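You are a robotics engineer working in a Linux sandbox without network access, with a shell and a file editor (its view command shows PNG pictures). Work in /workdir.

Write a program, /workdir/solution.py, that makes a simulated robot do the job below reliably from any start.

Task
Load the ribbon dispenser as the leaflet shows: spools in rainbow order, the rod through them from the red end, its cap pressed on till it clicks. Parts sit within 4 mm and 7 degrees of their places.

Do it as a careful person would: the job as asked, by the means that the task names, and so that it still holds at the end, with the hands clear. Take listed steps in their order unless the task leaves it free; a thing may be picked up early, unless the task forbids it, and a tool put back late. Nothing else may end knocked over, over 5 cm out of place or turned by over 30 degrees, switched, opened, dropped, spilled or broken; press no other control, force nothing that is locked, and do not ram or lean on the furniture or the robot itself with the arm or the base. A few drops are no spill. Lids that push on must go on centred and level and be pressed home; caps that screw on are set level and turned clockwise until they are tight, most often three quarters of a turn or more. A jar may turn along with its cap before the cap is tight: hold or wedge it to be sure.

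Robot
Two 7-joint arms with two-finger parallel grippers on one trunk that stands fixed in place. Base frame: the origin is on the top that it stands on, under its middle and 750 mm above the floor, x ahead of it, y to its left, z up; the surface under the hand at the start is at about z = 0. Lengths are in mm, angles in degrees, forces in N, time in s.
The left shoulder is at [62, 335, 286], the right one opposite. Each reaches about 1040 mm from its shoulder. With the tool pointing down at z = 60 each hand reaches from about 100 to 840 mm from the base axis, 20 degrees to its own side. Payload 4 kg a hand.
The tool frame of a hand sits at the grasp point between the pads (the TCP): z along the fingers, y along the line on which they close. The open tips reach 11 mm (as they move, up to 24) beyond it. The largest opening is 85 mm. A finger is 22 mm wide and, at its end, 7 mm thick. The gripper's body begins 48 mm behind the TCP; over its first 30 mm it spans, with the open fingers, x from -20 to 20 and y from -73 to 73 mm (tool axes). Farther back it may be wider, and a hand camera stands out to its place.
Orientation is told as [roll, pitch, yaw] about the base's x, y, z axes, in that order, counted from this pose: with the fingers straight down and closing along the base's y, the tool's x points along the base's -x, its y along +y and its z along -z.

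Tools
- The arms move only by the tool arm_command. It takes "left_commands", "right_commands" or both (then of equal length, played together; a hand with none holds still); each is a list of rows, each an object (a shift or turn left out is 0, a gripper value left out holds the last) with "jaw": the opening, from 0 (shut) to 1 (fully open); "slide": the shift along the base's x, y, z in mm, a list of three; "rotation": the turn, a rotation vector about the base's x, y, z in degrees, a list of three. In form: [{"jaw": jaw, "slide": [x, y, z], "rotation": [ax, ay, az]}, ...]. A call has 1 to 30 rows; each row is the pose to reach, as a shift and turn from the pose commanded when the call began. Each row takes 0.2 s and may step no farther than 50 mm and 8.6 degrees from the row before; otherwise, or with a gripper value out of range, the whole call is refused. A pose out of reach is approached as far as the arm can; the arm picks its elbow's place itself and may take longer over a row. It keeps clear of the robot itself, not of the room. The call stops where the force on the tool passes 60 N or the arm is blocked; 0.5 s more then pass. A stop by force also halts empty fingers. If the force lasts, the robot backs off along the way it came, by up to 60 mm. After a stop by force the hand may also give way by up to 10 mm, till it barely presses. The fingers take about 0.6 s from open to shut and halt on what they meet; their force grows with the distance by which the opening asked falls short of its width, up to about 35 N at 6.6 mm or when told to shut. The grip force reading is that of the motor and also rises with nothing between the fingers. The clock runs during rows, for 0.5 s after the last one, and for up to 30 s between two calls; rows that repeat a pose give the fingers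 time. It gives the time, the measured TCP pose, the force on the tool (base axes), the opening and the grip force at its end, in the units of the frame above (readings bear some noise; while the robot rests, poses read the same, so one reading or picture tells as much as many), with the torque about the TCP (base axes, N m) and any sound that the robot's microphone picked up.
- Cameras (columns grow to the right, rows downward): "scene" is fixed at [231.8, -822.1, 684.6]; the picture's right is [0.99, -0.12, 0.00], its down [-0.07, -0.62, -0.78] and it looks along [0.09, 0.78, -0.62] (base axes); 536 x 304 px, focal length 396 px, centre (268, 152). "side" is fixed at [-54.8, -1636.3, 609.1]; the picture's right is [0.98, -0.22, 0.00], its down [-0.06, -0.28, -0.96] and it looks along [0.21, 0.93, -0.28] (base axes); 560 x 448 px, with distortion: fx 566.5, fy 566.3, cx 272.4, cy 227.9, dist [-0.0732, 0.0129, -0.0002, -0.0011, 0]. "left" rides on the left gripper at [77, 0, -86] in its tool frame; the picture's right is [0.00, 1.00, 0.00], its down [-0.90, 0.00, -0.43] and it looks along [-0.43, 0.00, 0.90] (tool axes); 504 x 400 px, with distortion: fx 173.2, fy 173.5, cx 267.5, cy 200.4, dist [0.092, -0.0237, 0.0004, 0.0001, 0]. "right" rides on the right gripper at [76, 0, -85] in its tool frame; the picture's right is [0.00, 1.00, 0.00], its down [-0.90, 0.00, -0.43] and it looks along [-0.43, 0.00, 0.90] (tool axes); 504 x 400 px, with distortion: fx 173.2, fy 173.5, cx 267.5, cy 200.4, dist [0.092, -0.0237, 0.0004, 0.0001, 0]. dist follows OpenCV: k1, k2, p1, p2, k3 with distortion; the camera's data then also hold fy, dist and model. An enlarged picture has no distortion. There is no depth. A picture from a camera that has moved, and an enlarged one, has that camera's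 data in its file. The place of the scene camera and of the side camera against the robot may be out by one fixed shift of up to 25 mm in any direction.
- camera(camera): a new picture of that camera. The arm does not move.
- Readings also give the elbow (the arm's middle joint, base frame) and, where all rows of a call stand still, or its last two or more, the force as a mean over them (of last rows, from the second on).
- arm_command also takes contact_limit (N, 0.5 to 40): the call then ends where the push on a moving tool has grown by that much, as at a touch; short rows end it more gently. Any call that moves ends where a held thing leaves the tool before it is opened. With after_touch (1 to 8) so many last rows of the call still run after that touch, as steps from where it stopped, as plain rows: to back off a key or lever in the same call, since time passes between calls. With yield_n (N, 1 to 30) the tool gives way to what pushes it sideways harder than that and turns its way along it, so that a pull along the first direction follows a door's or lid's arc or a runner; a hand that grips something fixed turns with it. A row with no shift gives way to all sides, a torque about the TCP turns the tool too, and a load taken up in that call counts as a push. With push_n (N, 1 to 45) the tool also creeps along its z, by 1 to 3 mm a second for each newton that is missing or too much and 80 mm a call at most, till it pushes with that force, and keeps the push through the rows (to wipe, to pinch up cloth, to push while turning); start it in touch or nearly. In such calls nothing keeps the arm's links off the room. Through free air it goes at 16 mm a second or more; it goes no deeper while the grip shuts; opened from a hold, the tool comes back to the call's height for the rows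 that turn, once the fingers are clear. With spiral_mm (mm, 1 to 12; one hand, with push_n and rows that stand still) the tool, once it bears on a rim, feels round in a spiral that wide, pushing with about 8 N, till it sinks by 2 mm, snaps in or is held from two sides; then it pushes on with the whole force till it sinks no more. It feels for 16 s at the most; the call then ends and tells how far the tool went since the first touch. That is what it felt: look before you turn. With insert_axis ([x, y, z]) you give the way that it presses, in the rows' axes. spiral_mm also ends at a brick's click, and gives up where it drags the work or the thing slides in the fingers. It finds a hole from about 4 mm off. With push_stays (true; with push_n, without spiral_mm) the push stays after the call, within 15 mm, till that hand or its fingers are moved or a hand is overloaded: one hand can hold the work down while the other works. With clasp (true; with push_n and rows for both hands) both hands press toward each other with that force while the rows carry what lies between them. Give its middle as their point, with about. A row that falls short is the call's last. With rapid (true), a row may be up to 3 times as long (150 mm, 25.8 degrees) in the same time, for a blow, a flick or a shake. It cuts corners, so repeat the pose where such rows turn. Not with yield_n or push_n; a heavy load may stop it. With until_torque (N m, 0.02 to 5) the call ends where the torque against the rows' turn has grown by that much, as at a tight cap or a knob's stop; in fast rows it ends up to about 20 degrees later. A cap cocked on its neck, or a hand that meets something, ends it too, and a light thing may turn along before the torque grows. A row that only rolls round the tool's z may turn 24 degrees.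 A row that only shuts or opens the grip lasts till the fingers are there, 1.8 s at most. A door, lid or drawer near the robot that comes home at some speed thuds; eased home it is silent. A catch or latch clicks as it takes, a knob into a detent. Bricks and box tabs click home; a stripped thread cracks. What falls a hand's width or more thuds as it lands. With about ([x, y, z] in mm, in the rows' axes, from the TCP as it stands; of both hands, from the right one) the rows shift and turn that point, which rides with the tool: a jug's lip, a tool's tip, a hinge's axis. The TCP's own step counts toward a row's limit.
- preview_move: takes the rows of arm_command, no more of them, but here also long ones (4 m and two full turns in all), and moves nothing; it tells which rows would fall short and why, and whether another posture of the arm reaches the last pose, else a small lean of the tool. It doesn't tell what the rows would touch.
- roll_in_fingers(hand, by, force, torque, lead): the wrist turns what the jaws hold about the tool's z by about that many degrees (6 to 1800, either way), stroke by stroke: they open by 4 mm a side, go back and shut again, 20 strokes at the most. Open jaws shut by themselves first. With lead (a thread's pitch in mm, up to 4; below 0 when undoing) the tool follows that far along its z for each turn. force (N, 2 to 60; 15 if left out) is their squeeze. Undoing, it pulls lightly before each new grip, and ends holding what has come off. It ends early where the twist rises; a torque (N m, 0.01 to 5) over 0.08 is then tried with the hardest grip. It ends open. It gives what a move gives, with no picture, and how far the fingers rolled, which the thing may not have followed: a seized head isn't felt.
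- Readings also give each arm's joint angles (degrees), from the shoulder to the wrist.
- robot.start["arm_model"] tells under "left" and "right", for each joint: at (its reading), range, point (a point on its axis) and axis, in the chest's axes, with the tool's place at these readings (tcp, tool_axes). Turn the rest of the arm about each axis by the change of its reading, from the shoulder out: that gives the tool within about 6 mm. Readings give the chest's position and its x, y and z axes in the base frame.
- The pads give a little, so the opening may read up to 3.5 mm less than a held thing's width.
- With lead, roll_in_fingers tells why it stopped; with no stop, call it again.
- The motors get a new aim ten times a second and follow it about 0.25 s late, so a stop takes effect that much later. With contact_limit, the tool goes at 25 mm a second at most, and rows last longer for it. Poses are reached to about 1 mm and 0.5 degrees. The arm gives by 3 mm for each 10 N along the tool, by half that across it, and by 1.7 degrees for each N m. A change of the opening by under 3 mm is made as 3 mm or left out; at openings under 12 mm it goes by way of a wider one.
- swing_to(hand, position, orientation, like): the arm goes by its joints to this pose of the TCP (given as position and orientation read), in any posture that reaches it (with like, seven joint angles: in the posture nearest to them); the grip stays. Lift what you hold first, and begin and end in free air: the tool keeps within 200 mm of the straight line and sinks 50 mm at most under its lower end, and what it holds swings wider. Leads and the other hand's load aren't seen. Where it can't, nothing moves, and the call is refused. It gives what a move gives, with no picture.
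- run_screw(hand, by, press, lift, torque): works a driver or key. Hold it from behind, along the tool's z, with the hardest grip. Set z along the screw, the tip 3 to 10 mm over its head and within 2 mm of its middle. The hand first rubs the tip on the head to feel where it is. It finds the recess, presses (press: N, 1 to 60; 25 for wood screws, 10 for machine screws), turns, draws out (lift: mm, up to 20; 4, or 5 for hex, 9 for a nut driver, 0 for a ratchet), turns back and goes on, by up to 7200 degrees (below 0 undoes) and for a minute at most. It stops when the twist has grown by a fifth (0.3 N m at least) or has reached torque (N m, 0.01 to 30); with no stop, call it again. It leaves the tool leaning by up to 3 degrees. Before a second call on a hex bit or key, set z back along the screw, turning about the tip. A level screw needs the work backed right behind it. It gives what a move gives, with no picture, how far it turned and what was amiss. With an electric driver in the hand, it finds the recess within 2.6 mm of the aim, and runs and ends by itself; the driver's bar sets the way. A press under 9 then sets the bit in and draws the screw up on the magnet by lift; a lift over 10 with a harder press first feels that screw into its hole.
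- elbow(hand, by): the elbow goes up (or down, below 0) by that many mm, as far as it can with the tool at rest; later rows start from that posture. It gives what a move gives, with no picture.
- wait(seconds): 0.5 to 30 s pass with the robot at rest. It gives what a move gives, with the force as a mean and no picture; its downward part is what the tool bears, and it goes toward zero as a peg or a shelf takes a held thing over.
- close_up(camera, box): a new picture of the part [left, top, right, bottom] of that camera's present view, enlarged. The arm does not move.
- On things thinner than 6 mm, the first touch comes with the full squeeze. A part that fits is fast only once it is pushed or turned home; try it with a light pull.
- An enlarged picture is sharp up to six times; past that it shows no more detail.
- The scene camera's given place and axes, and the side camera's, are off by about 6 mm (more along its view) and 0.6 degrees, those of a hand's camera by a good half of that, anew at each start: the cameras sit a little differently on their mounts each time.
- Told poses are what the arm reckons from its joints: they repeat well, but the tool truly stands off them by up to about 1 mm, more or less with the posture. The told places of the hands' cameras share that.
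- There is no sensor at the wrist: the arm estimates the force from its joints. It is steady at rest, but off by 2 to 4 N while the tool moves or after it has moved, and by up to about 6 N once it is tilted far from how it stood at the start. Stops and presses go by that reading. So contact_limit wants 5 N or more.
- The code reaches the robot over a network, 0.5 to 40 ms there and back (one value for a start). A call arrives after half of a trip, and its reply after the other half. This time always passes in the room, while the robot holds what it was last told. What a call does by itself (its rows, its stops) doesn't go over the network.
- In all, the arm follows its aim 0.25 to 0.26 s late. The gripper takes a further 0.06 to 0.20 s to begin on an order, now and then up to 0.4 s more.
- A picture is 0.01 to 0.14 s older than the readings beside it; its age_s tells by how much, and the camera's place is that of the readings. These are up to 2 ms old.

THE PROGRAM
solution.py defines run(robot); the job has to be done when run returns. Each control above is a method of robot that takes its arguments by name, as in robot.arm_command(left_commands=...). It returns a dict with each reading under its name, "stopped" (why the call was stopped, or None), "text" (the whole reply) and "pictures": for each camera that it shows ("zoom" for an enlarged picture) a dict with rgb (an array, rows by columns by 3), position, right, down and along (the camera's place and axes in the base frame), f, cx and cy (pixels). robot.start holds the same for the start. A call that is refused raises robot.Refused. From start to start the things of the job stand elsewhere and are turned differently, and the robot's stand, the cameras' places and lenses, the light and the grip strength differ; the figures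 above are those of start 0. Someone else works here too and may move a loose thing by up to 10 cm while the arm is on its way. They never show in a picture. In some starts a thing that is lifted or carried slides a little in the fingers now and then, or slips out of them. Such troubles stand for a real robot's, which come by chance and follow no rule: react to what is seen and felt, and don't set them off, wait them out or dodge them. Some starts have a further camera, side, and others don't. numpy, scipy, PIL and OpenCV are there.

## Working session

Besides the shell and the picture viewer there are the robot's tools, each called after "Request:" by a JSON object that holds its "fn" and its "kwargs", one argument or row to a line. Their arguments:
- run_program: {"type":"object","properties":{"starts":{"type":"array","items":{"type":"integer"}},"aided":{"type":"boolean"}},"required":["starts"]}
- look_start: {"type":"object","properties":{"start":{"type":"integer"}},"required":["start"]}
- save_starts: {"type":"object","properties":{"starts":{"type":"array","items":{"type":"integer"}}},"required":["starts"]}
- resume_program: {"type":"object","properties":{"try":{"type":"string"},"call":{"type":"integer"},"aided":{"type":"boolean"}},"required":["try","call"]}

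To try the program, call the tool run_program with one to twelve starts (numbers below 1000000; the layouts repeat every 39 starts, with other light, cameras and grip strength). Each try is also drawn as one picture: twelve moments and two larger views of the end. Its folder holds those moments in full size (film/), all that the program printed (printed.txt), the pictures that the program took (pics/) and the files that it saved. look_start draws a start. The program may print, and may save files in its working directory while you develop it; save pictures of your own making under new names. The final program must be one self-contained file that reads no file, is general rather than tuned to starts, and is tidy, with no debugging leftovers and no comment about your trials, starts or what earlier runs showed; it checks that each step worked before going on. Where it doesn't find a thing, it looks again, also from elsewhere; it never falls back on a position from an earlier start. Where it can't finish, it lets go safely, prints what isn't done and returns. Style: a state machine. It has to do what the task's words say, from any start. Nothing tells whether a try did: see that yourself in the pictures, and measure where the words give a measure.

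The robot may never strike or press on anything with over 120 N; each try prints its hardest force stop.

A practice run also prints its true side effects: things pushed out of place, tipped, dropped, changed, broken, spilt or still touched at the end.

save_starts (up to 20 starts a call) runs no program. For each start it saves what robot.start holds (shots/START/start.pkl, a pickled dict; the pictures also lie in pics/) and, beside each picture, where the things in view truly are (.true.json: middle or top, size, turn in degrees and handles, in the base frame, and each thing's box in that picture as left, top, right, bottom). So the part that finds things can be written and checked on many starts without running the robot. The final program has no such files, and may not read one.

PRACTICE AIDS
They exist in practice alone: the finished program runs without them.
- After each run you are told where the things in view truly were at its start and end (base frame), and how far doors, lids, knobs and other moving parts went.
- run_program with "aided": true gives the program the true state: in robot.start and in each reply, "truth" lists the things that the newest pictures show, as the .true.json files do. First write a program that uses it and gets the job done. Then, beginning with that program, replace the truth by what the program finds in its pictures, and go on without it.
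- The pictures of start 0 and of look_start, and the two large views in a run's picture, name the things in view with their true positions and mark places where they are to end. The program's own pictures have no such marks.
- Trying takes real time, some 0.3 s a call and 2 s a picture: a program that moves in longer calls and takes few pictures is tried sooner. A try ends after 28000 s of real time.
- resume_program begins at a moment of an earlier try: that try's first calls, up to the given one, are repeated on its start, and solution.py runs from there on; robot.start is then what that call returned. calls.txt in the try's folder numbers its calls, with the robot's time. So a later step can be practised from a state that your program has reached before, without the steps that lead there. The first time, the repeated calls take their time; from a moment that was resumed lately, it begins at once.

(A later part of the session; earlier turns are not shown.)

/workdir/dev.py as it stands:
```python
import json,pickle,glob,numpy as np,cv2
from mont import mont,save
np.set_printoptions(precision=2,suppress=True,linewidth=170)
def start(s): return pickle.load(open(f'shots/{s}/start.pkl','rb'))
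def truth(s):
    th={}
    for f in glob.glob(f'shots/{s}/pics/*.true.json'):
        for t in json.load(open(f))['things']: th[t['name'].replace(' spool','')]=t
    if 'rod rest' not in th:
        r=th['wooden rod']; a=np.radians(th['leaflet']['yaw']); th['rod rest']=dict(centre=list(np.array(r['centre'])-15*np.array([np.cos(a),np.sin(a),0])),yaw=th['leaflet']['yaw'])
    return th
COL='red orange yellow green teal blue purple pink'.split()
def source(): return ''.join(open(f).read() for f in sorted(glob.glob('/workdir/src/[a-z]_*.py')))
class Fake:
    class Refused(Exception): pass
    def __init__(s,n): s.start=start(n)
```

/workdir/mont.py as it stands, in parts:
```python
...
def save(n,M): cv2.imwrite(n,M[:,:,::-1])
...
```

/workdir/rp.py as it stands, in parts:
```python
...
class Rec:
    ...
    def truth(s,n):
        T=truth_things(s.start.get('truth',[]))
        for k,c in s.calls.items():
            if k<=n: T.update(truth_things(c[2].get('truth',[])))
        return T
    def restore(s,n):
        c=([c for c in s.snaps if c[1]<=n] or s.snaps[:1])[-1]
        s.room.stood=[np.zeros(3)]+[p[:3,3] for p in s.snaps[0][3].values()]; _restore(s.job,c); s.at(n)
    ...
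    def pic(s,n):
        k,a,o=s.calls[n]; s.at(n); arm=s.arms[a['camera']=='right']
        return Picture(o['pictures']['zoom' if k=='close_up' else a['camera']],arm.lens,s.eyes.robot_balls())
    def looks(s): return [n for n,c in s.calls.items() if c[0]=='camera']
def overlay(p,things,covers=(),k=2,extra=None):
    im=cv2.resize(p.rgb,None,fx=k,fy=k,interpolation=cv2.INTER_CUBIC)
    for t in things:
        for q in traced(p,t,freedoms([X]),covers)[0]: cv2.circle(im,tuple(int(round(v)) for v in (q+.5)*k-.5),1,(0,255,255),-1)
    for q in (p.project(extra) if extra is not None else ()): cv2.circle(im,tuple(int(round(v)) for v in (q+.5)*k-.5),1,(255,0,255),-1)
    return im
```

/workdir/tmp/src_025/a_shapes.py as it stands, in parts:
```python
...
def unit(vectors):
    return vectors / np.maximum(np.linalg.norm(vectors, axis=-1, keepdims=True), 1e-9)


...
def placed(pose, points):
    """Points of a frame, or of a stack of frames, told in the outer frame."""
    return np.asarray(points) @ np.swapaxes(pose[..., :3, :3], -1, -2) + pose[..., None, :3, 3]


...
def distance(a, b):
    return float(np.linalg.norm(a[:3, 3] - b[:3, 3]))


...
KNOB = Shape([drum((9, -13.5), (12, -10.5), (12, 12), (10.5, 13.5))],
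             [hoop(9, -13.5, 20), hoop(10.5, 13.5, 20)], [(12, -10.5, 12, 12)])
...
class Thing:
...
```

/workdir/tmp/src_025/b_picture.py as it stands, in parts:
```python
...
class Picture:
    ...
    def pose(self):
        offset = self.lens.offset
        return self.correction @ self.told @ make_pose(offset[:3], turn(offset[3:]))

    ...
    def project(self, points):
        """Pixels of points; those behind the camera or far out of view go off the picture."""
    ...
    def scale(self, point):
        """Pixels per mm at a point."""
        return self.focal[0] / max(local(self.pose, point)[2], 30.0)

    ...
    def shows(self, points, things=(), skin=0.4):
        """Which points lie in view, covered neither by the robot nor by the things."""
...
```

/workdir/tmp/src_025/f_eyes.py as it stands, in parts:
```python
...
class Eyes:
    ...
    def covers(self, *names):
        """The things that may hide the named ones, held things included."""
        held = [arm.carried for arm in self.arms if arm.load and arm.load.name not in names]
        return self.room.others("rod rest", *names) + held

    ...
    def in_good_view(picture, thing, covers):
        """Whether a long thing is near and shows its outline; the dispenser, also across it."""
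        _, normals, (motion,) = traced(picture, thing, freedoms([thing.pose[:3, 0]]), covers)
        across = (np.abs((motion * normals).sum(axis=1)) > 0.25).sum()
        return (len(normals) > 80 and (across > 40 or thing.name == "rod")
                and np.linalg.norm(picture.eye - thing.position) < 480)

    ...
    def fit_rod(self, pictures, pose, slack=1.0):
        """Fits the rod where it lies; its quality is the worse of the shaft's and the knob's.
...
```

Request:
{"fn": "run_program", "kwargs": {
  "starts": [204,207,210],
  "aided": true
}}

```text
start 204: the program ran to its end; ended at 500 s after 281 calls; force stops 0; side effects: none; picture: runs/026_start204/film.png
truly, at the start (base frame, mm): ribbon dispenser middle [169.0, -33.0, 29.0], turned -131.0 degrees; red spool middle [280.0, -191.0, 11.0], turned 178.0 degrees; orange spool middle [259.0, 202.0, 11.0], turned 110.0 degrees; yellow spool middle [226.0, -275.0, 11.0], turned 152.0 degrees; green spool middle [443.0, 263.0, 11.0], turned 172.0 degrees; teal spool middle [324.0, 305.0, 11.0], turned -6.0 degrees; blue spool middle [532.0, -276.0, 11.0], turned 87.0 degrees; purple spool middle [308.0, 89.0, 11.0], turned 180.0 degrees; pink spool middle [445.0, -309.0, 11.0], turned -22.0 degrees; wooden rod middle [431.0, -70.0, 28.0], turned -164.0 degrees; end cap middle [392.0, -270.0, 13.0], turned -128.0 degrees; rod rest middle [426.0, -56.0, 15.0], turned -74.0 degrees; leaflet middle [621.0, -17.0, 133.0], turned -74.0 degrees
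truly, at the end (base frame, mm): ribbon dispenser middle [169.0, -33.0, 29.0], turned -131.0 degrees; red spool middle [233.0, 39.0, 39.0], turned 139.0 degrees; orange spool middle [214.0, 18.0, 39.0], turned -41.0 degrees; yellow spool middle [196.0, -3.0, 39.0], turned 139.0 degrees; green spool middle [178.0, -23.0, 40.0], turned -41.0 degrees; teal spool middle [161.0, -43.0, 39.0], turned -41.0 degrees; blue spool middle [142.0, -64.0, 39.0], turned -41.0 degrees; purple spool middle [124.0, -86.0, 39.0], turned 139.0 degrees; pink spool middle [105.0, -106.0, 40.0], turned -41.0 degrees; wooden rod middle [173.0, -29.0, 39.0], turned -41.0 degrees; end cap middle [81.0, -134.0, 39.0], turned -41.0 degrees; rod rest middle [426.0, -56.0, 15.0], turned -74.0 degrees; flameless candle middle [501.0, -709.0, 32.0], turned -79.0 degrees; candle cup middle [403.0, -729.0, 9.0], turned -79.0 degrees; corner post middle [456.0, -820.0, 80.0], turned 11.0 degrees; corner post middle [397.0, -831.0, 80.0], turned -79.0 degrees
brace (cap): the arms are in each other's way
Done: the spools are in rainbow order, the rod is through them and its cap is on.
t=500 calls=277 wall=577
peak MB 305 (-1, -1) (-1, -1) (-1, -1)

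start 207: the program ran to its end; ended at 606 s after 314 calls; force stops 0; side effects: none; picture: runs/026_start207/film.png
truly, at the start (base frame, mm): ribbon dispenser middle [134.0, -177.0, 29.0], turned 160.0 degrees; red spool middle [311.0, -251.0, 11.0], turned -19.0 degrees; orange spool middle [326.0, 138.0, 11.0], turned 59.0 degrees; yellow spool middle [459.0, -368.0, 11.0], turned -98.0 degrees; green spool middle [122.0, 55.0, 11.0], turned -46.0 degrees; teal spool middle [281.0, -25.0, 11.0], turned -47.0 degrees; blue spool middle [175.0, -377.0, 11.0], turned 129.0 degrees; purple spool middle [309.0, 278.0, 11.0], turned 57.0 degrees; pink spool middle [548.0, -418.0, 11.0], turned -67.0 degrees; wooden rod middle [444.0, -119.0, 28.0], turned -169.0 degrees; end cap middle [343.0, -311.0, 13.0], turned 45.0 degrees; rod rest middle [440.0, -104.0, 15.0], turned -79.0 degrees; leaflet middle [638.0, -81.0, 133.0], turned -79.0 degrees; flameless candle middle [501.0, -780.0, 32.0], turned -79.0 degrees; candle cup middle [403.0, -799.0, 9.0], turned -79.0 degrees; corner post middle [456.0, -891.0, 80.0], turned 11.0 degrees
truly, at the end (base frame, mm): ribbon dispenser middle [150.0, -99.0, 29.0], turned -141.0 degrees; red spool middle [224.0, -38.0, 39.0], turned -51.0 degrees; orange spool middle [203.0, -55.0, 39.0], turned 129.0 degrees; yellow spool middle [181.0, -73.0, 39.0], turned 129.0 degrees; green spool middle [160.0, -90.0, 40.0], turned -51.0 degrees; teal spool middle [140.0, -107.0, 39.0], turned -51.0 degrees; blue spool middle [118.0, -125.0, 39.0], turned -51.0 degrees; purple spool middle [96.0, -143.0, 39.0], turned -51.0 degrees; pink spool middle [75.0, -160.0, 39.0], turned -51.0 degrees; wooden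 rod middle [154.0, -95.0, 39.0], turned 129.0 degrees; end cap middle [46.0, -183.0, 39.0], turned 129.0 degrees; rod rest middle [452.0, -103.0, 15.0], turned -73.0 degrees
brace (cap): the arms are in each other's way
brace (cap): the arms are in each other's way
brace (cap): the arms are in each other's way
brace (cap): the arms are in each other's way
Done: the spools are in rainbow order, the rod is through them and its cap is on.
t=606 calls=312 wall=777
peak MB 386 (-1, -1) (-1, -1) (-1, -1)

start 210: the program ran to its end; ended at 567 s after 301 calls; force stops 0; side effects: none; picture: runs/026_start210/film.png
truly, at the start (base frame, mm): ribbon dispenser middle [126.0, -142.0, 29.0], turned -66.0 degrees; red spool middle [460.0, -415.0, 11.0], turned 56.0 degrees; orange spool middle [381.0, 187.0, 11.0], turned -167.0 degrees; yellow spool middle [358.0, -400.0, 11.0], turned -44.0 degrees; green spool middle [197.0, 41.0, 11.0], turned 176.0 degrees; teal spool middle [367.0, 65.0, 11.0], turned -51.0 degrees; blue spool middle [367.0, -242.0, 11.0], turned -41.0 degrees; purple spool middle [86.0, 171.0, 11.0], turned 178.0 degrees; pink spool middle [589.0, -441.0, 11.0], turned -58.0 degrees; wooden rod middle [444.0, -119.0, 28.0], turned -169.0 degrees; end cap middle [204.0, -319.0, 13.0], turned 73.0 degrees; rod rest middle [440.0, -104.0, 15.0], turned -79.0 degrees; leaflet middle [638.0, -81.0, 133.0], turned -79.0 degrees; flameless candle middle [501.0, -780.0, 32.0], turned -79.0 degrees; candle cup middle [403.0, -799.0, 9.0], turned -79.0 degrees; corner post middle [456.0, -891.0, 80.0], turned 11.0 degrees
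truly, at the end (base frame, mm): ribbon dispenser middle [147.0, -99.0, 29.0], turned -141.0 degrees; red spool middle [221.0, -38.0, 39.0], turned -51.0 degrees; orange spool middle [200.0, -56.0, 39.0], turned -51.0 degrees; yellow spool middle [179.0, -73.0, 39.0], turned -51.0 degrees; green spool middle [157.0, -91.0, 39.0], turned 129.0 degrees; teal spool middle [137.0, -108.0, 39.0], turned -51.0 degrees; blue spool middle [115.0, -125.0, 39.0], turned -51.0 degrees; purple spool middle [94.0, -143.0, 39.0], turned 129.0 degrees; pink spool middle [73.0, -160.0, 39.0], turned -51.0 degrees; wooden rod middle [151.0, -96.0, 39.0], turned 130.0 degrees; end cap middle [44.0, -185.0, 39.0], turned 130.0 degrees; rod rest middle [440.0, -104.0, 15.0], turned -79.0 degrees
brace (cap): the arms are in each other's way
Done: the spools are in rainbow order, the rod is through them and its cap is on.
t=567 calls=296 wall=663
peak MB 370 (-1, -1) (-1, -1) (-1, -1)
```

```bash
cd /workdir; cp tmp/solution_025.py solution.py; awk '/STATE inspect rod/{f=1} f' runs/026_start207/log.txt | grep -vE "look|home\?|refer|glide off" | cut -c1-150 | head -70; cat > tmp/rest.py <<'E'
from rp import *
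R=Rec('026_start207'); last=None
for n,c in R.calls.items():
    for t in c[2].get('truth',[]):
        if t['name']=='rod rest':
            k=(tuple(t['middle']),t.get('turn',t.get('turned')))
            if k!=last: print(n,c[2].get('time_s'),k)
            last=k; ln=n
E
./py tmp/rest.py
```

```text
 281.2 #161 STATE inspect rod
 286.6 #163   reach left -7.2 [ 182.  -169.3  165. ] [-3.8 -3.2 -8.7] dq 2
 286.6 #164 STATE fetch rod
 299.8 #167   reach right 4.5 [417.5  20.3 108.5] [ 1.8 -4.7 -8.7] dq 2
 306.1 #172   grip 24.1
 307.4 #173 STATE aim rod
 312.9 #175   reach right 3.3 [ 530.8 -323.8  100.6] [-4.7  1.7 -8.7] dq 0
 318.2 #176   reach left -11.4 [ 245.6 -163.1  192.5] [ 0.  -2.3 -9.7] dq 1
 327.2 #180   reach left -9.8 [337.5 -57.6 137.2] [-4.7 -8.1 -3.7] dq 2
 327.2 #182   hold [('rod', 0.76, 158), ('rod', 0.76, 158)] [-2.7 -2.4  2.1] 4.1
 329.5 #185   hold [('rod', 0.84, 82), ('rod', 0.84, 82)] [ 0.4 -0.2  0.2] 0.2
 329.5 #185 STATE thread rod
 354.3 #208 STATE fetch cap
 363.9 #210   reach left 20.1 [ 347.1 -302.1   94.7] [-3.5 -6.1 -7.1] dq 0
 369.5 #215   grip 23.8
 370.8 #216 STATE brace cap
 382.7 #219   reach right 2.3 [ 272.6 -230.9  120.6] [-4.7  1.7 -8.7] dq 1
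 382.7 #219 SETBACK the arms are in each other's way
 382.7 #219 STATE untangle cap
 382.7 #219 STATE recover cap
 389.1 #222 STATE brace cap
 396.3 #223   reach right 2.6 [ 280.2 -210.7  117.8] [-5.5 -0.3 -8.4] dq 2
 396.3 #223 SETBACK the arms are in each other's way
 396.3 #223 STATE untangle cap
 396.3 #223 STATE recover cap
 402.7 #226 STATE set_down cap
 408.8 #227   reach left 0.6 [321.2   5.7  95.8] [-5.  -5.  -7.1] dq 2
 408.8 #228   hold [('cap', 0.8, 72), ('cap', 0.8, 72)] [-0.5  0.1  0.4] 1.7
 412.2 #230   let go [-0.7  0.   1.3]
 415.3 #233 STATE fetch cap
 421.5 #234   reach left 20.3 [320.9   5.3  94.6] [-5. -5. -7.] dq 0
 427.0 #239   grip 23.8
 428.3 #240 STATE brace cap
 436.0 #241   reach right 3.2 [ 266.  -249.7  118.1] [-3.9  3.8 -8.4] dq 2
 436.0 #241 SETBACK the arms are in each other's way
 436.0 #241 STATE untangle cap
 436.0 #241 STATE recover cap
 442.1 #244 STATE brace cap
 447.9 #245   reach right 2.4 [ 272.4 -230.   120.4] [-4.7  1.8 -8.6] dq 1
 447.9 #245 SETBACK the arms are in each other's way
 447.9 #245 STATE untangle cap
 447.9 #245 STATE recover cap
 454.1 #248 STATE set_down cap
 457.3 #249   reach left 0.5 [320.8   5.1  95.8] [-5. -5. -7.] dq 0
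 457.3 #250   hold [('cap', 0.82, 72), ('cap', 0.82, 72)] [-1.1  0.5  1.5] 1.7
 460.7 #252   let go [-1.1  1.2  0.2]
 464.0 #255 STATE relocate cap
 502.1 #258   reach left 26.5 [ 135.  -177.6   88.9] [  0.   0. -10.] dq 1
 508.5 #263   grip 79.9
 515.2 #268   let go [-0.9  0.1  1. ]
 518.4 #272 STATE fetch cap
 535.1 #274   reach right 12.9 [322.5  -2.3  95.3] [-6.8  1.8 -7.1] dq 2
 540.9 #279   grip 23.8
 542.2 #280 STATE brace cap
 554.6 #282   reach left 2.5 [261.6  -6.  121. ] [-3.9 -3.1 -8.7] dq 2
 562.6 #284 REFUSED swing_to it found no way there; nothing moved
 570.1 #287   reach right 9.9 [   5.4 -210.8  110.6] [ 7.7  1.8 -6.1] dq 1
 576.2 #292   grip 24.1
 577.2 #293 STATE press cap
 579.4 #297   hold [('cap', 0.9, 94), ('cap', 0.89, 94)] [ 2.8  0.8 -2.1] 0.9
 583.9 #299    ! arm_command  ['heard: snap'] [array([2.9, 5.5, 0.4]), array([-5.9, -7.4,  1.5])]
 585.9 #301   let go [1.9 0.4 0.6]
 589.2 #304   let go [1.7 2.5 0.1]
 592.6 #307 STATE inspect None
 605.7 #311   reach left -6.2 [ 146.7 -124.1  173.6] [-2.1  3.6 -9.1] dq 1
 605.7 #312 STATE finish None
 605.7 #312 END wall 777 [array([ 1.4,  2.1,  2.9,  0. ,  0. , -0.1]), array([-1.5, -1.9, -3.6,  0.1,  0. , -0.2])]Traceback (most recent call last):
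  File "/workdir/tmp/rest.py", line 6, in <module>
    k=(tuple(t['middle']),t.get('turn',t.get('turned')))
             ~^^^^^^^^^^
KeyError: 'middle'
```

```bash
cd /workdir; cat > tmp/rest.py <<'E'
from rp import *
R=Rec('026_start207'); last=None; ln=0
for n,c in R.calls.items():
    for t in c[2].get('truth',[]):
        if t['name']=='rod rest':
            k={a:b for a,b in t.items() if a in('middle_mm','position','turn','turned','yaw','centre','center','turn_deg')} or t
            k=str({a:b for a,b in t.items() if 'box' not in a})
            if k!=last: print(ln,'->',n,c[2].get('time_s'),k[:200])
            last=k; ln=n
E
./py tmp/rest.py | head -20; grep -n "STATE relocate\|STATE set_down" runs/026_start207/log.txt
```

```text
0 -> 1 4.5 {'name': 'rod rest', 'centre': [440.0, -104.0, 15.0], 'size': [170.0, 40.0, 30.0], 'yaw': -79.0, 'tilt': 0, 'foot_top_z': [0.0, 30.0]}
171 -> 172 306.1 {'name': 'rod rest', 'centre': [452.0, -103.0, 15.0], 'size': [170.0, 40.0, 30.0], 'yaw': -73.0, 'tilt': 0, 'foot_top_z': [0.0, 30.0]}
175: 402.7 #226 STATE set_down cap
198: 454.1 #248 STATE set_down cap
203: 464.0 #255 STATE relocate cap
```

```bash
cd /workdir; cat devtools.py | head -60; cat src/d_arms.py | sed -n 95,207p
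```

```text
# ---- dev only
import pickle as _pk, time as _time
np.set_printoptions(precision=1,suppress=True,linewidth=160)
def truth_things(tr):
    out={}
    for t in tr:
        n=t['name'].replace(' spool',''); c=np.array(t['centre'],float); R=turn([0,0,t['yaw']])
        if n in RAINBOW: out[n]=Thing(n,make_pose(c))
        elif n=='end cap': out['cap']=Thing('cap',make_pose(c))
        elif n=='ribbon dispenser': out['dispenser']=Thing('dispenser',make_pose(c*(1,1,0),R))
        elif n=='leaflet' and t['size'][0]>400 and c[1]>-400: out[n]=Thing(n,make_pose(c*(1,1,0)-96.5*R[:,1],R))
        elif n=='wooden rod':
            R=turn([0,0,t['yaw']+90]); ax=R[:,0]; out['rod']=Thing('rod',aimed(c-127.5*ax,ax,Z)); out['rod rest']=Thing('rod rest',make_pose((c-15*ax)*(1,1,0),R))
    return out

def _restore(job,c):
    r=job.room; r.things={k:Thing(k,p) for k,p in c[3].items()}; r.fitted=dict(c[4]); r.lost=set(); r.clear(c[5]); job.part=c[2]
    for a,d in zip(job.arms,c[6]): a.lens.__dict__.update(d)
    if len(c)>7:
        x=c[7]; r.lost=set(x['lost']); r.stood=x['stood']; job.eyes.label_votes=x['votes']; job.eyes.sightings=[Sighting(*v) for v in x['sightings']]; job.eyes.moves.update(x['moves']); job.inspected=x['inspected']
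        for a,l,cl in zip(job.arms,x['loads'],x['claims']): a.load=l and Thing(*l); a.claim=cl
        side = unit(np.cross(Z, reach))
        lean = np.radians(swivel)[:, None]
        out = np.cos(lean) * np.cross(unit(reach), side) + np.sin(lean) * side
        first = unit(along * unit(reach) + np.sqrt(upper ** 2 - along ** 2) * out)
        second = unit(reach - upper * first)
        hinge = unit(np.cross(first, second))
        frames = [np.stack([np.cross(hinge, z), hinge, z], axis=2) for z in (first, second)]
        wrist = frames[1].transpose(0, 2, 1) @ poses[index, :3, :3] @ self.upright.T
        bend = np.degrees(np.arccos((first * second).sum(axis=1, keepdims=True).clip(-1, 1)))
        postures = np.vstack([np.hstack([a, bend, b]) for a, b in
                              product(self.ball_joint(frames[0]), self.ball_joint(wrist))])
        postures = (postures * self.signs + 180) % 360 - 180
        fit = self.leeway(postures).min(axis=1) > 3
        return np.tile(index, 4)[fit], np.tile(swivel, 4)[fit], postures[fit]

    @staticmethod
    def ball_joint(r):
        """Both sets of turns about z, y and z that make each rotation."""
        turns = np.degrees(np.column_stack([np.arctan2(r[:, 1, 2], r[:, 0, 2]),
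                                            np.arccos(r[:, 2, 2].clip(-1, 1)),
                                            np.arctan2(r[:, 2, 1], -r[:, 2, 0])]))
        return turns, turns * (1, -1, 1) + (180, 0, 180)

    def leeway(self, postures):
        return np.minimum(postures - self.limits[0], self.limits[1] - postures)

    def link_balls(self, joints):
        """Balls along the upper arm and the forearm."""
        share = np.linspace(0, 1, 8)[1:, None]
        centres = np.concatenate([joints[:, a, None] * (1 - share) + joints[:, b, None] * share
                                  for a, b in ((1, 3), (3, 5))], axis=1)
        return np.concatenate([centres, np.full((*centres.shape[:2], 1), LINK_RADIUS)], axis=2)


class Arm:
    """One arm: its readings, what it holds, and its plain moves."""

    def __init__(self, robot, name):
        self.robot, self.name, self.other, self.lens = robot, name, None, Lens()
        start = robot.start
        chest = make_pose(start["chest position"], np.array(start["chest axes"]).T)
        self.chain = Chain(start["arm_model"][name], chest)
        self.read(start)
        self.mount = np.linalg.inv(self.pose) @ camera_pose(start["pictures"][name])
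        self.load = None   # the held thing, with its pose in the tool frame
        self.claim = None  # the balls of the space that it needs while it may not be sent away

    def read(self, reply):
        tilt = Rotation.from_euler("xyz", reply[f"{self.name}_orientation"], degrees=True)
        self.pose = make_pose(reply[f"{self.name}_position"], tilt.as_matrix() @ TOOL_DOWN)
        self.posture = np.array(reply[f"{self.name}_joint angles"], float)
        self.force = np.array(reply[f"{self.name}_force"], float)
        self.gap = float(np.clip(reply[f"{self.name}_finger_gap"], 0, FULL_GAP))

    def take_in(self, reply):
        self.read(reply)
        self.other.read(reply)
        return reply

    @property
    def carried(self):
        return Thing(self.load.name, self.pose @ self.load.pose)

    def hold(self, pose):
        """Notes where the load is now."""
        self.load = Thing(self.load.name, np.linalg.inv(self.pose) @ pose)

    def filling(self):
        """The balls of the hand and of its load, in the tool frame."""
        return hand_filling(self.gap, self.load)

    def body(self, postures=None, filling=None):
        """The balls of the links and the hand, for each posture."""
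        poses, joints, _ = self.chain.forward(self.posture[None] if postures is None else postures)
        hands = placed_balls(poses, self.filling() if filling is None else filling)
        return np.concatenate([self.chain.link_balls(joints), hands], axis=1)

    def command(self, rows, **limits):
        return self.take_in(self.robot.arm_command(**{f"{self.name}_commands": rows}, **limits))

    def glide(self, pose, step=30.0, **limits):
        """Moves the tool straight to a pose and returns the reply."""
        shift, twist = difference(self.pose, pose)
        count = int(min(max(np.linalg.norm(shift) / step, np.linalg.norm(twist) / 6), 28)) + 1
        shares = [*(np.arange(count) + 1) / count, 1.0]
        rows = [{"slide": (shift * share).tolist(), "rotation": (twist * share).tolist()}
                for share in shares]
        return self.command(rows, **limits)

    def move(self, *poses, **limits):
        """Moves the tool straight to each pose in turn; it is not meant to touch anything."""
        for pose in poses:
            stopped = self.glide(pose, **limits)["stopped"]
            if not stopped and distance(self.pose, pose) > 3:
                self.take_in(self.robot.wait(seconds=1))
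            if stopped or distance(self.pose, pose) > 8:
                raise Setback(stopped or f"the {self.name} hand fell short")

    def set_gap(self, gap):
        self.command([{"jaw": float(np.clip(gap / FULL_GAP, 0, 1))}] * 2)

    def swing(self, posture):
        pose = self.chain.forward(posture[None])[0][0]
        tilt = Rotation.from_matrix(pose[:3, :3] @ TOOL_DOWN).as_euler("xyz", degrees=True)
        return self.take_in(self.robot.swing_to(hand=self.name, position=pose[:3, 3].tolist(),
                                                orientation=tilt.tolist(), like=posture.tolist()))


def hand_filling(gap, load=None):
    hand = hand_balls(round(gap))
    return hand if load is None else np.vstack([hand, placed_balls(load.pose, load.shape.filling)])
```

```bash
cd /workdir; cat > tmp/rod207.py <<'E'
from rp import *
R=Rec(sys.argv[1]); last=None
for c in R.snaps:
    p=c[3].get('rod')
    if p is None or c[1]>200: continue
    k=(np.round(p[:3,3]).tolist(),round(np.degrees(np.arctan2(p[1,2],p[0,2]))))
    if k!=last: print(c[1],c[7]['state'],c[2],k)
    last=k
E
./py tmp/rod207.py 026_start207; grep -nE "rod" runs/026_start207/log.txt | head -40 | cut -c1-170
```

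```text
13 arrange red ([419.0, 8.0, 28.0], -79)
30 arrange orange ([420.0, 8.0, 28.0], -79)
49 arrange yellow ([421.0, 7.0, 28.0], -74)
67 arrange green ([422.0, 8.0, 28.0], -73)
84 arrange teal ([422.0, 8.0, 28.0], -70)
103 arrange blue ([422.0, 8.0, 28.0], -69)
2:   0.0 #0   look blu:5.3 cap:5.0 ora:2.9 pin:4.5 pur:3.2 red:4.1 rod:2.8 tea:2.3 yel:4.6 | lost [] votes 0.0 
9:  12.1 #6   look dis:1.0 gre:2.5 ora:1.9 pur:4.7 rod:2.8 tea:1.3 | lost [] votes 1.0 leaf
11:  20.4 #9   look blu:4.1 cap:2.2 dis:4.3 pin:2.0 red:3.5 rod:2.1 yel:1.0 | lost [] votes 1.6 leaf
15:  29.2 #13   look cap:2.0 gre:4.6 ora:1.1 pur:4.4 red:1.2 rod:2.4 tea:2.9 | lost [] votes 2.6 leaf
22:  50.3 #24   look blu:1.0 dis:1.3 rod:1.9 tea:1.8 | lost [] votes 2.6 leaf
25:  57.8 #30   look blu:0.3 cap:1.4 dis:1.6 pin:2.3 rod:1.5 tea:1.5 yel:1.1 | lost [] votes 2.6 leaf
34:  78.8 #41   look blu:1.2 dis:2.2 rod:3.4 tea:1.9 | lost [] votes 3.6 leaf
39:  88.5 #49   look blu:1.0 cap:2.1 dis:1.8 pin:1.6 rod:1.5 tea:1.7 yel:1.1 | lost [] votes 3.6 leaf
48: 111.6 #61   look blu:1.4 dis:1.9 rod:1.7 tea:1.6 | lost [] votes 3.6 leaf
51: 119.1 #67   look blu:2.1 cap:4.2 dis:2.6 pin:1.5 rod:3.4 tea:2.5 | lost [] votes 3.6 leaf
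60: 139.1 #78   look blu:1.9 dis:2.1 rod:2.8 tea:2.1 | lost [] votes 4.3 leaf
63: 146.8 #84   look blu:1.7 cap:3.8 dis:2.1 pin:0.4 rod:3.0 tea:1.7 | lost [] votes 4.3 leaf
73: 173.2 #97   look blu:1.6 dis:1.2 rod:1.7 | lost [] votes 5.3 leaf
76: 181.6 #103   look blu:2.8 cap:3.5 dis:1.2 rod:2.7 | lost [] votes 5.3 leaf
119: 281.2 #161 STATE inspect rod
131: 286.6 #164 STATE fetch rod
133: 301.3 #169   look cap:3.1 dis:0.6 rod:2.5 | lost [] votes 6.8 leaf
135: 307.4 #173 STATE aim rod
143: 327.2 #182   hold [('rod', 0.76, 158), ('rod', 0.76, 158)] [-2.7 -2.4  2.1] 4.1
145: 329.5 #185   hold [('rod', 0.84, 82), ('rod', 0.84, 82)] [ 0.4 -0.2  0.2] 0.2
146: 329.5 #185 STATE thread rod
213: 536.0 #276   look cap:1.3 dis:2.1 rod:2.9 | lost [] votes 22.8 leaf
```

```bash
cd /workdir; cat > tmp/rod2.py <<'E'
from rp import *
R=Rec('026_start207'); ims=[]
for n in (24,30,41,49,61,67,78,84,97,103,169):
    R.restore(n-1); p=R.pic(n); th=R.room.things['rod']; T=R.truth(n)['rod']
    yaw=lambda P:round(np.degrees(np.arctan2(P[1,2],P[0,2])),1)
    cov=R.eyes.covers('rod')
    f=R.eyes.fit_rod([p],th.pose); g=R.eyes.fit_rod([p],T.pose)
    print(n,yaw(th.pose),'->',yaw(f.pose),'q %.2f n %d'%(f.quality,f.count),'| from truth',yaw(g.pose),'q %.2f n %d'%(g.quality,g.count),'scale %.2f'%p.scale(th.position),'tip shown',p.shows(placed(th.pose,np.outer([50,100,150,200,250],Z)),cov).astype(int))
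    if n in(41,49,67,169):
        im=overlay(p,[Thing('rod',f.pose)],cov); c=(p.project(placed(T.pose,[120*Z]))[0]*2).astype(int); x,y=np.clip(c-(250,200),0,(1008-500,800-400)); ims.append(im[y:y+400,x:x+500])
Image.fromarray(np.vstack([np.hstack(ims[:2]),np.hstack(ims[2:])])).save('tmp/v.png')
E
./py tmp/rod2.py; grep -n -A62 "^def fit_outline" src/b_picture.py
```

```text
24 -79.1 -> -78.7 q 0.73 n 113 | from truth -78.7 q 0.72 n 113 scale 0.67 tip shown [1 1 1 0 0]
30 -79.1 -> -79.0 q 0.67 n 119 | from truth -78.9 q 0.65 n 119 scale 0.67 tip shown [1 1 1 0 0]
41 -78.5 -> -75.4 q 0.73 n 106 | from truth -79.6 q 0.62 n 105 scale 0.61 tip shown [1 1 0 0 0]
49 -78.5 -> -78.9 q 0.59 n 112 | from truth -79.1 q 0.59 n 113 scale 0.61 tip shown [1 1 0 0 0]
61 -74.4 -> -73.6 q 0.64 n 98 | from truth -79.3 q 0.53 n 99 scale 0.57 tip shown [1 1 0 0 1]
67 -74.4 -> -73.1 q 0.72 n 109 | from truth -78.6 q 0.67 n 107 scale 0.56 tip shown [1 1 0 0 0]
78 -73.1 -> -71.9 q 0.61 n 94 | from truth -79.5 q 0.53 n 83 scale 0.53 tip shown [1 0 0 0 1]
84 -73.1 -> -72.3 q 0.66 n 109 | from truth -77.8 q 0.65 n 97 scale 0.53 tip shown [1 0 0 0 1]
97 -70.1 -> -69.6 q 0.43 n 101 | from truth -78.8 q 0.63 n 70 scale 0.49 tip shown [1 0 0 0 1]
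103 -70.1 -> -70.3 q 0.51 n 95 | from truth -78.3 q 0.61 n 89 scale 0.49 tip shown [1 0 0 0 1]
169 -69.4 -> -71.5 q 0.40 n 162 | from truth -79.0 q 0.84 n 145 scale 1.00 tip shown [1 1 1 1 1]
241:def fit_outline(pictures, name, pose, twists, covers=(), search=True):
242-    """Fits a thing's outline to the pictures' edges.
243-
244-    Covers are the things that may hide it; None means that it is in the camera's own
245-    fingers. The quality tells how much of the outline lies along clear edges.
246-    """
247-    thing, total = Thing(name, pose), np.zeros(len(twists))
248-    if search:
249-        traces = [traced(picture, thing, twists, covers) for picture in pictures]
250-        total = best_twist(pictures, traces, len(twists))
251-    for width in (1.6, 1.2, 0.9, 0.7, 0.7):
252-        thing.pose = moved_by(pose, total @ twists)
253-        rows, misses, weights, matches = [], [], [], []
254-        for picture in pictures:
255-            pixels, normals, motion = traced(picture, thing, twists, covers)
256-            if len(pixels):
257-                reach = width * max(1.4, picture.scale(thing.position) * 0.8)
258-                offsets, clarity = edge_offsets(picture, pixels, normals, reach)
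259-                rows.append((motion * normals).sum(axis=2).T / reach)
260-                misses.append(offsets / reach)
261-                weights.append(clarity)
262-                found = pixels + offsets.clip(-reach, reach)[:, None] * normals
263-                matches.append(alignment(picture.edge_field, found, normals))
264-        if sum(map(len, rows)) < 15:
265-            return Fit(pose, 0.0, 0)
266-        rows, misses, weights = np.vstack(rows), np.concatenate(misses), np.concatenate(weights)
267-        step = np.zeros(len(twists))
268-        for _ in range(4):
269-            trust = weights / (1 + ((misses - rows @ step) / 0.5) ** 2) ** 2
270-            step = np.linalg.solve((rows.T * trust) @ rows + np.eye(len(step)),
271-                                   (rows.T * trust) @ misses - total)
272-        total = total + step
273-    return Fit(moved_by(pose, total @ twists), float(np.concatenate(matches).mean()), len(misses))
274-
275-Traceback (most recent call last):
  File "/workdir/tmp/rod2.py", line 11, in <module>
    Image.fromarray(np.vstack([np.hstack(ims[:2]),np.hstack(ims[2:])])).save('tmp/v.png')
    ^^^^^
NameError: name 'Image' is not defined. Did you mean: 'ndimage'?
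```

View /workdir/tmp/v.png

```text
The path /workdir/tmp/v.png does not exist. Please provide a valid path.
```

```bash
cd /workdir; sed -i 's/^Image.fromarray(\(.*\)).save(.*/cv2.imwrite("tmp\/v.png",\1[...,::-1])/' tmp/rod2.py; ./py tmp/rod2.py >/dev/null; sed -n 150,240p src/b_picture.py
```

```text
    """Which tones have a colour; shade shifts its hue a little, and glare pales it."""
    colour = COLOURS["teal" if name == "cap" else name]
    hue, strength = hue_and_strength(tones)
    weakest = colour.weakest * np.where(glare & (tones[..., 2] > 0.3), 0.55, 1)
    match = ((np.abs((hue - colour.hue + 180) % 360 - 180) < colour.spread * (1.3 if shaded else 1))
             & (strength > weakest) & (strength < colour.strongest))
    return match & (shaded | (tones[..., 2] > colour.darkest))


def washed_out(tones):
    return (hue_and_strength(tones)[1] < 0.22) & (tones[..., 2] > 0.25)


def is_wood(tones):
    hue, strength = hue_and_strength(tones)
    return (hue > -68) & (hue < -28) & (strength > 0.29) & (tones[..., 2] > -1.0)


# ----------------------------------------------------------- fitting outlines

Fit = namedtuple("Fit", "pose quality count")


def moved_by(pose, twist):
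    """The pose shifted and turned about its origin by a twist in base axes."""
    return make_pose(pose[:3, 3] + twist[:3], turn(twist[3:]) @ pose[:3, :3])


def freedoms(shifts=(), turns=()):
    """The twists by which a fit may vary a pose; their sizes are the expected errors."""
    return np.array([[*v, 0, 0, 0] for v in shifts] + [[0, 0, 0, *v] for v in turns], float)


def traced(picture, thing, twists, covers):
    """The thing's visible outline: pixels, edge normals and pixel motion per twist."""
    outline = thing.shape.outline(local(thing.pose, picture.eye))
    points, tangents = placed(thing.pose, outline[:, :3]), outline[:, 3:] @ thing.pose[:3, :3].T
    if covers is None:
        seen = picture.in_frame(picture.project(points)) & ~thing.hides(picture.eye, points)
    else:
        seen = picture.shows(points, [thing, *covers])
    points, tangents = points[seen], tangents[seen]
    pixels = picture.project(points)
    normals = unit(picture.project(points + 0.1 * tangents) - pixels)[:, ::-1] * (-1, 1)
    speeds = twists[:, None, :3] + np.cross(np.radians(twists[:, None, 3:]),
                                            points - thing.position)
    return pixels, normals, (picture.project(points + 0.01 * speeds) - pixels) / 0.01


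def alignment(field, pixels, normals):
    """How clearly an edge with the given normal runs through each pixel, from -1 to 1."""
    (nx, ny), found = normals.T, lookup(field, pixels)
    return found[..., 0] * (nx * nx - ny * ny) + found[..., 1] * 2 * nx * ny


def best_twist(pictures, traces, freedom_count):
    """Searches, from coarse to fine, for the mix of twists that lays the outline on edges."""
    rng = np.random.default_rng(0)
    mixes = rng.uniform(-1, 1, (1200, freedom_count))
    mixes[0] = 0
    for spread in (0.14, 0.07, 0.035, 0.02):
        scores = np.zeros(len(mixes))
        for picture, (pixels, normals, motion) in zip(pictures, traces):
            if len(pixels):
                few = slice(None, None, len(pixels) // 200 + 1)
                blur = max(0.6, 0.6 * spread * np.linalg.norm(motion, axis=2).mean(axis=1).max())
                field = cv2.GaussianBlur(picture.edge_field, (0, 0), blur)
                moved = pixels[few] + np.tensordot(mixes, motion[:, few], 1)
                scores += alignment(field, moved, normals[few]).mean(axis=1) * len(pixels)
        best = mixes[np.argsort(-scores)[:20]]
        mixes = np.vstack([best,
                           np.repeat(best, 20, 0) + rng.normal(0, spread, (400, freedom_count))])
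    return best[0]


def edge_offsets(picture, pixels, normals, reach):
    """How far along each normal the nearest clear edge lies, and how clear it is."""
    steps = np.linspace(-2 * reach, 2 * reach, 33)
    line = pixels[:, None] + steps[:, None] * normals[:, None]
    profile = sum(lookup(picture.shades, line + k * normals[:, None, ::-1] * (-1, 1))
                  for k in (-1, 0, 1)) / 3
    slope = np.linalg.norm(np.gradient(profile, steps, axis=1), axis=2)
    slope = cv2.GaussianBlur(slope, (7, 1), 0.5 / (steps[1] - steps[0]))
    before, at, after = slope[:, :-2], slope[:, 1:-1], slope[:, 2:]
    clarity = np.where((at >= before) & (at > after), at ** 2 / (at ** 2 + 0.25 ** 2), 0)
    best = np.arange(len(pixels)), (clarity * np.sqrt(at)
                                    * np.exp(-(steps[1:-1] / reach) ** 2)).argmax(axis=1)
    vertex = (after - before)[best] / np.maximum(2 * (2 * at - before - after)[best], 1e-6)
    return steps[1:-1][best[1]] + np.clip(vertex, -1, 1) * (steps[1] - steps[0]), clarity[best]
```

View /workdir/tmp/v.png

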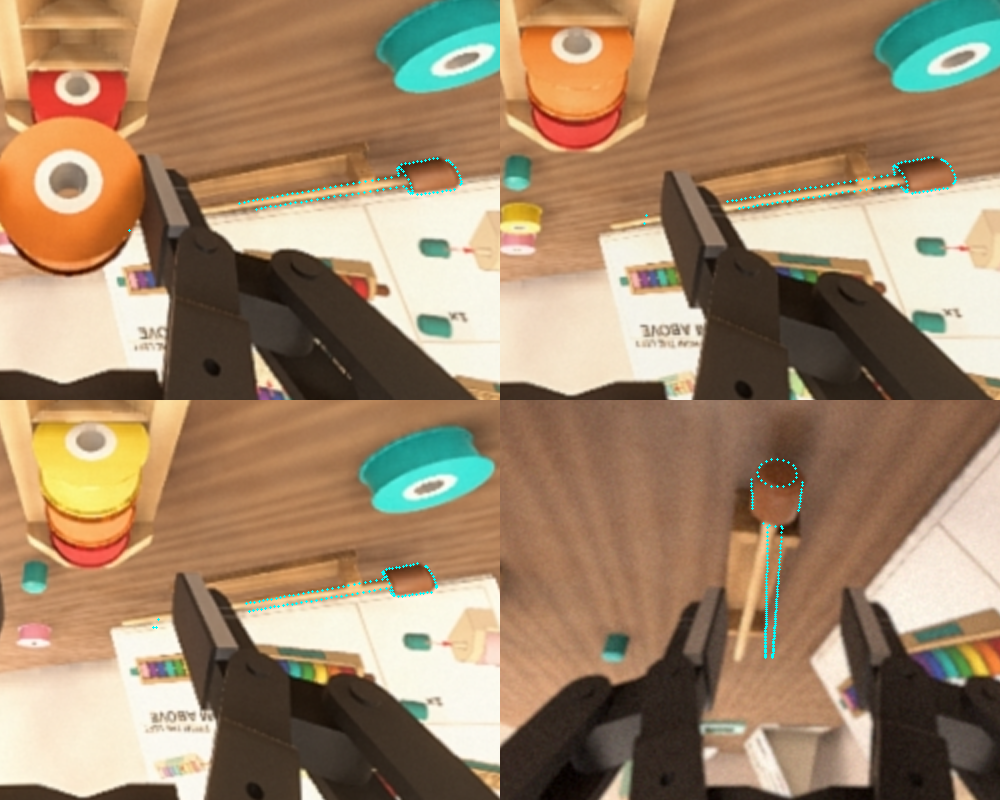

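```bash
cd /workdir; cat > tmp/rod3.py <<'E'
from rp import *
rows=[]
yaw=lambda P:np.degrees(np.arctan2(P[1,2],P[0,2]))
for run in sys.argv[1:]:
    R=Rec(run); end=[c[1] for c in R.snaps if c[7]['state']=='aim'][0]
    first=R.snaps[0][1]
    for n in R.looks():
        if n>end or n<=first: continue
        R.restore(n-1); p=R.pic(n)
        if 'rod' not in R.room.things or 'rod' not in R.truth(n): continue
        th=R.room.things['rod']; T=R.truth(n)['rod']; cov=R.eyes.covers('rod')
        if abs(th.pose[2,3]-28)>1: continue
        kv=p.shows(placed(th.pose,KNOB.corners),cov).mean()
        if not(kv>.7 and p.scale(th.position)>.4 and R.eyes.in_good_view(p,th,cov)): continue
        f=R.eyes.fit_rod([p],th.pose)
        rows.append((np.degrees(np.arcsin(unit(p.eye-th.position)[2])),(yaw(f.pose)-yaw(T.pose)+180)%360-180,distance(f.pose,T.pose),f.quality,f.count,n>end-7))
rows=np.array(rows)
for a,b in((0,25),(25,30),(30,35),(35,40),(40,50),(50,90)):
    r=rows[(rows[:,0]>=a)&(rows[:,0]<b)]
    if len(r): print(a,b,len(r),'yaw err mean %.1f max %.1f'%(np.abs(r[:,1]).mean(),np.abs(r[:,1]).max()),'pos %.1f %.1f'%(r[:,2].mean(),r[:,2].max()),'q min %.2f med %.2f'%(r[:,3].min(),np.median(r[:,3])))
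print(np.round(rows[rows[:,5]>0][:,:5],2).tolist())
E
export OMP_NUM_THREADS=1 OPENBLAS_NUM_THREADS=1; (./py tmp/rod3.py $(ls runs | grep -E "^02[36]_") > tmp/a.txt 2>&1 & ./py tmp/rod3.py $(ls runs | grep -E "^024_") > tmp/b.txt 2>&1; wait); cat tmp/a.txt tmp/b.txt
```

```text
0 25 64 yaw err mean 1.0 max 9.4 pos 2.5 6.3 q min 0.43 med 0.78
25 30 49 yaw err mean 0.3 max 1.0 pos 2.1 5.0 q min 0.56 med 0.77
30 35 31 yaw err mean 0.2 max 0.9 pos 2.1 4.6 q min 0.49 med 0.68
35 40 6 yaw err mean 0.3 max 0.5 pos 1.4 2.8 q min 0.26 med 0.65
40 50 13 yaw err mean 0.8 max 7.5 pos 1.5 2.5 q min 0.40 med 0.82
50 90 20 yaw err mean 0.3 max 0.7 pos 1.4 2.5 q min 0.62 med 0.80
[[65.26, 0.17, 1.49, 0.79, 106.0], [64.45, -0.34, 0.19, 0.82, 126.0], [74.2, -0.41, 0.67, 0.72, 97.0], [63.44, 0.29, 2.18, 0.81, 139.0], [73.35, 0.02, 1.4, 0.79, 107.0], [60.91, -0.41, 2.07, 0.81, 160.0], [43.37, -0.04, 0.9, 0.84, 162.0], [66.82, -0.17, 1.72, 0.64, 108.0], [65.34, -0.31, 0.95, 0.76, 108.0], [63.99, -0.36, 0.14, 0.82, 156.0], [65.74, 0.19, 1.3, 0.75, 108.0], [64.19, -0.36, 1.28, 0.79, 160.0], [42.15, -0.32, 0.96, 0.82, 163.0], [42.95, 7.53, 2.5, 0.4, 162.0], [65.81, 0.2, 1.89, 0.81, 108.0]]
0 25 33 yaw err mean 0.3 max 0.9 pos 2.5 7.6 q min 0.31 med 0.79
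25 30 58 yaw err mean 0.3 max 1.4 pos 2.2 4.9 q min 0.36 med 0.79
30 35 23 yaw err mean 0.2 max 0.5 pos 2.8 4.9 q min 0.54 med 0.74
40 50 6 yaw err mean 0.3 max 0.8 pos 1.3 1.8 q min 0.75 med 0.81
50 90 25 yaw err mean 0.3 max 0.7 pos 1.4 3.1 q min 0.53 med 0.79
[[65.04, 0.3, 1.2, 0.77, 142.0], [61.68, -0.37, 1.52, 0.67, 108.0], [60.19, -0.59, 1.07, 0.77, 138.0], [41.87, 0.18, 0.65, 0.84, 163.0], [64.45, -0.09, 0.86, 0.82, 142.0], [64.09, -0.28, 0.25, 0.77, 132.0], [72.99, 0.01, 0.58, 0.75, 115.0], [57.7, -0.06, 1.03, 0.75, 92.0], [65.49, -0.07, 0.84, 0.83, 144.0], [66.58, -0.09, 1.62, 0.65, 108.0], [64.04, 0.32, 0.62, 0.81, 142.0], [59.81, -0.02, 0.71, 0.79, 136.0]]
```

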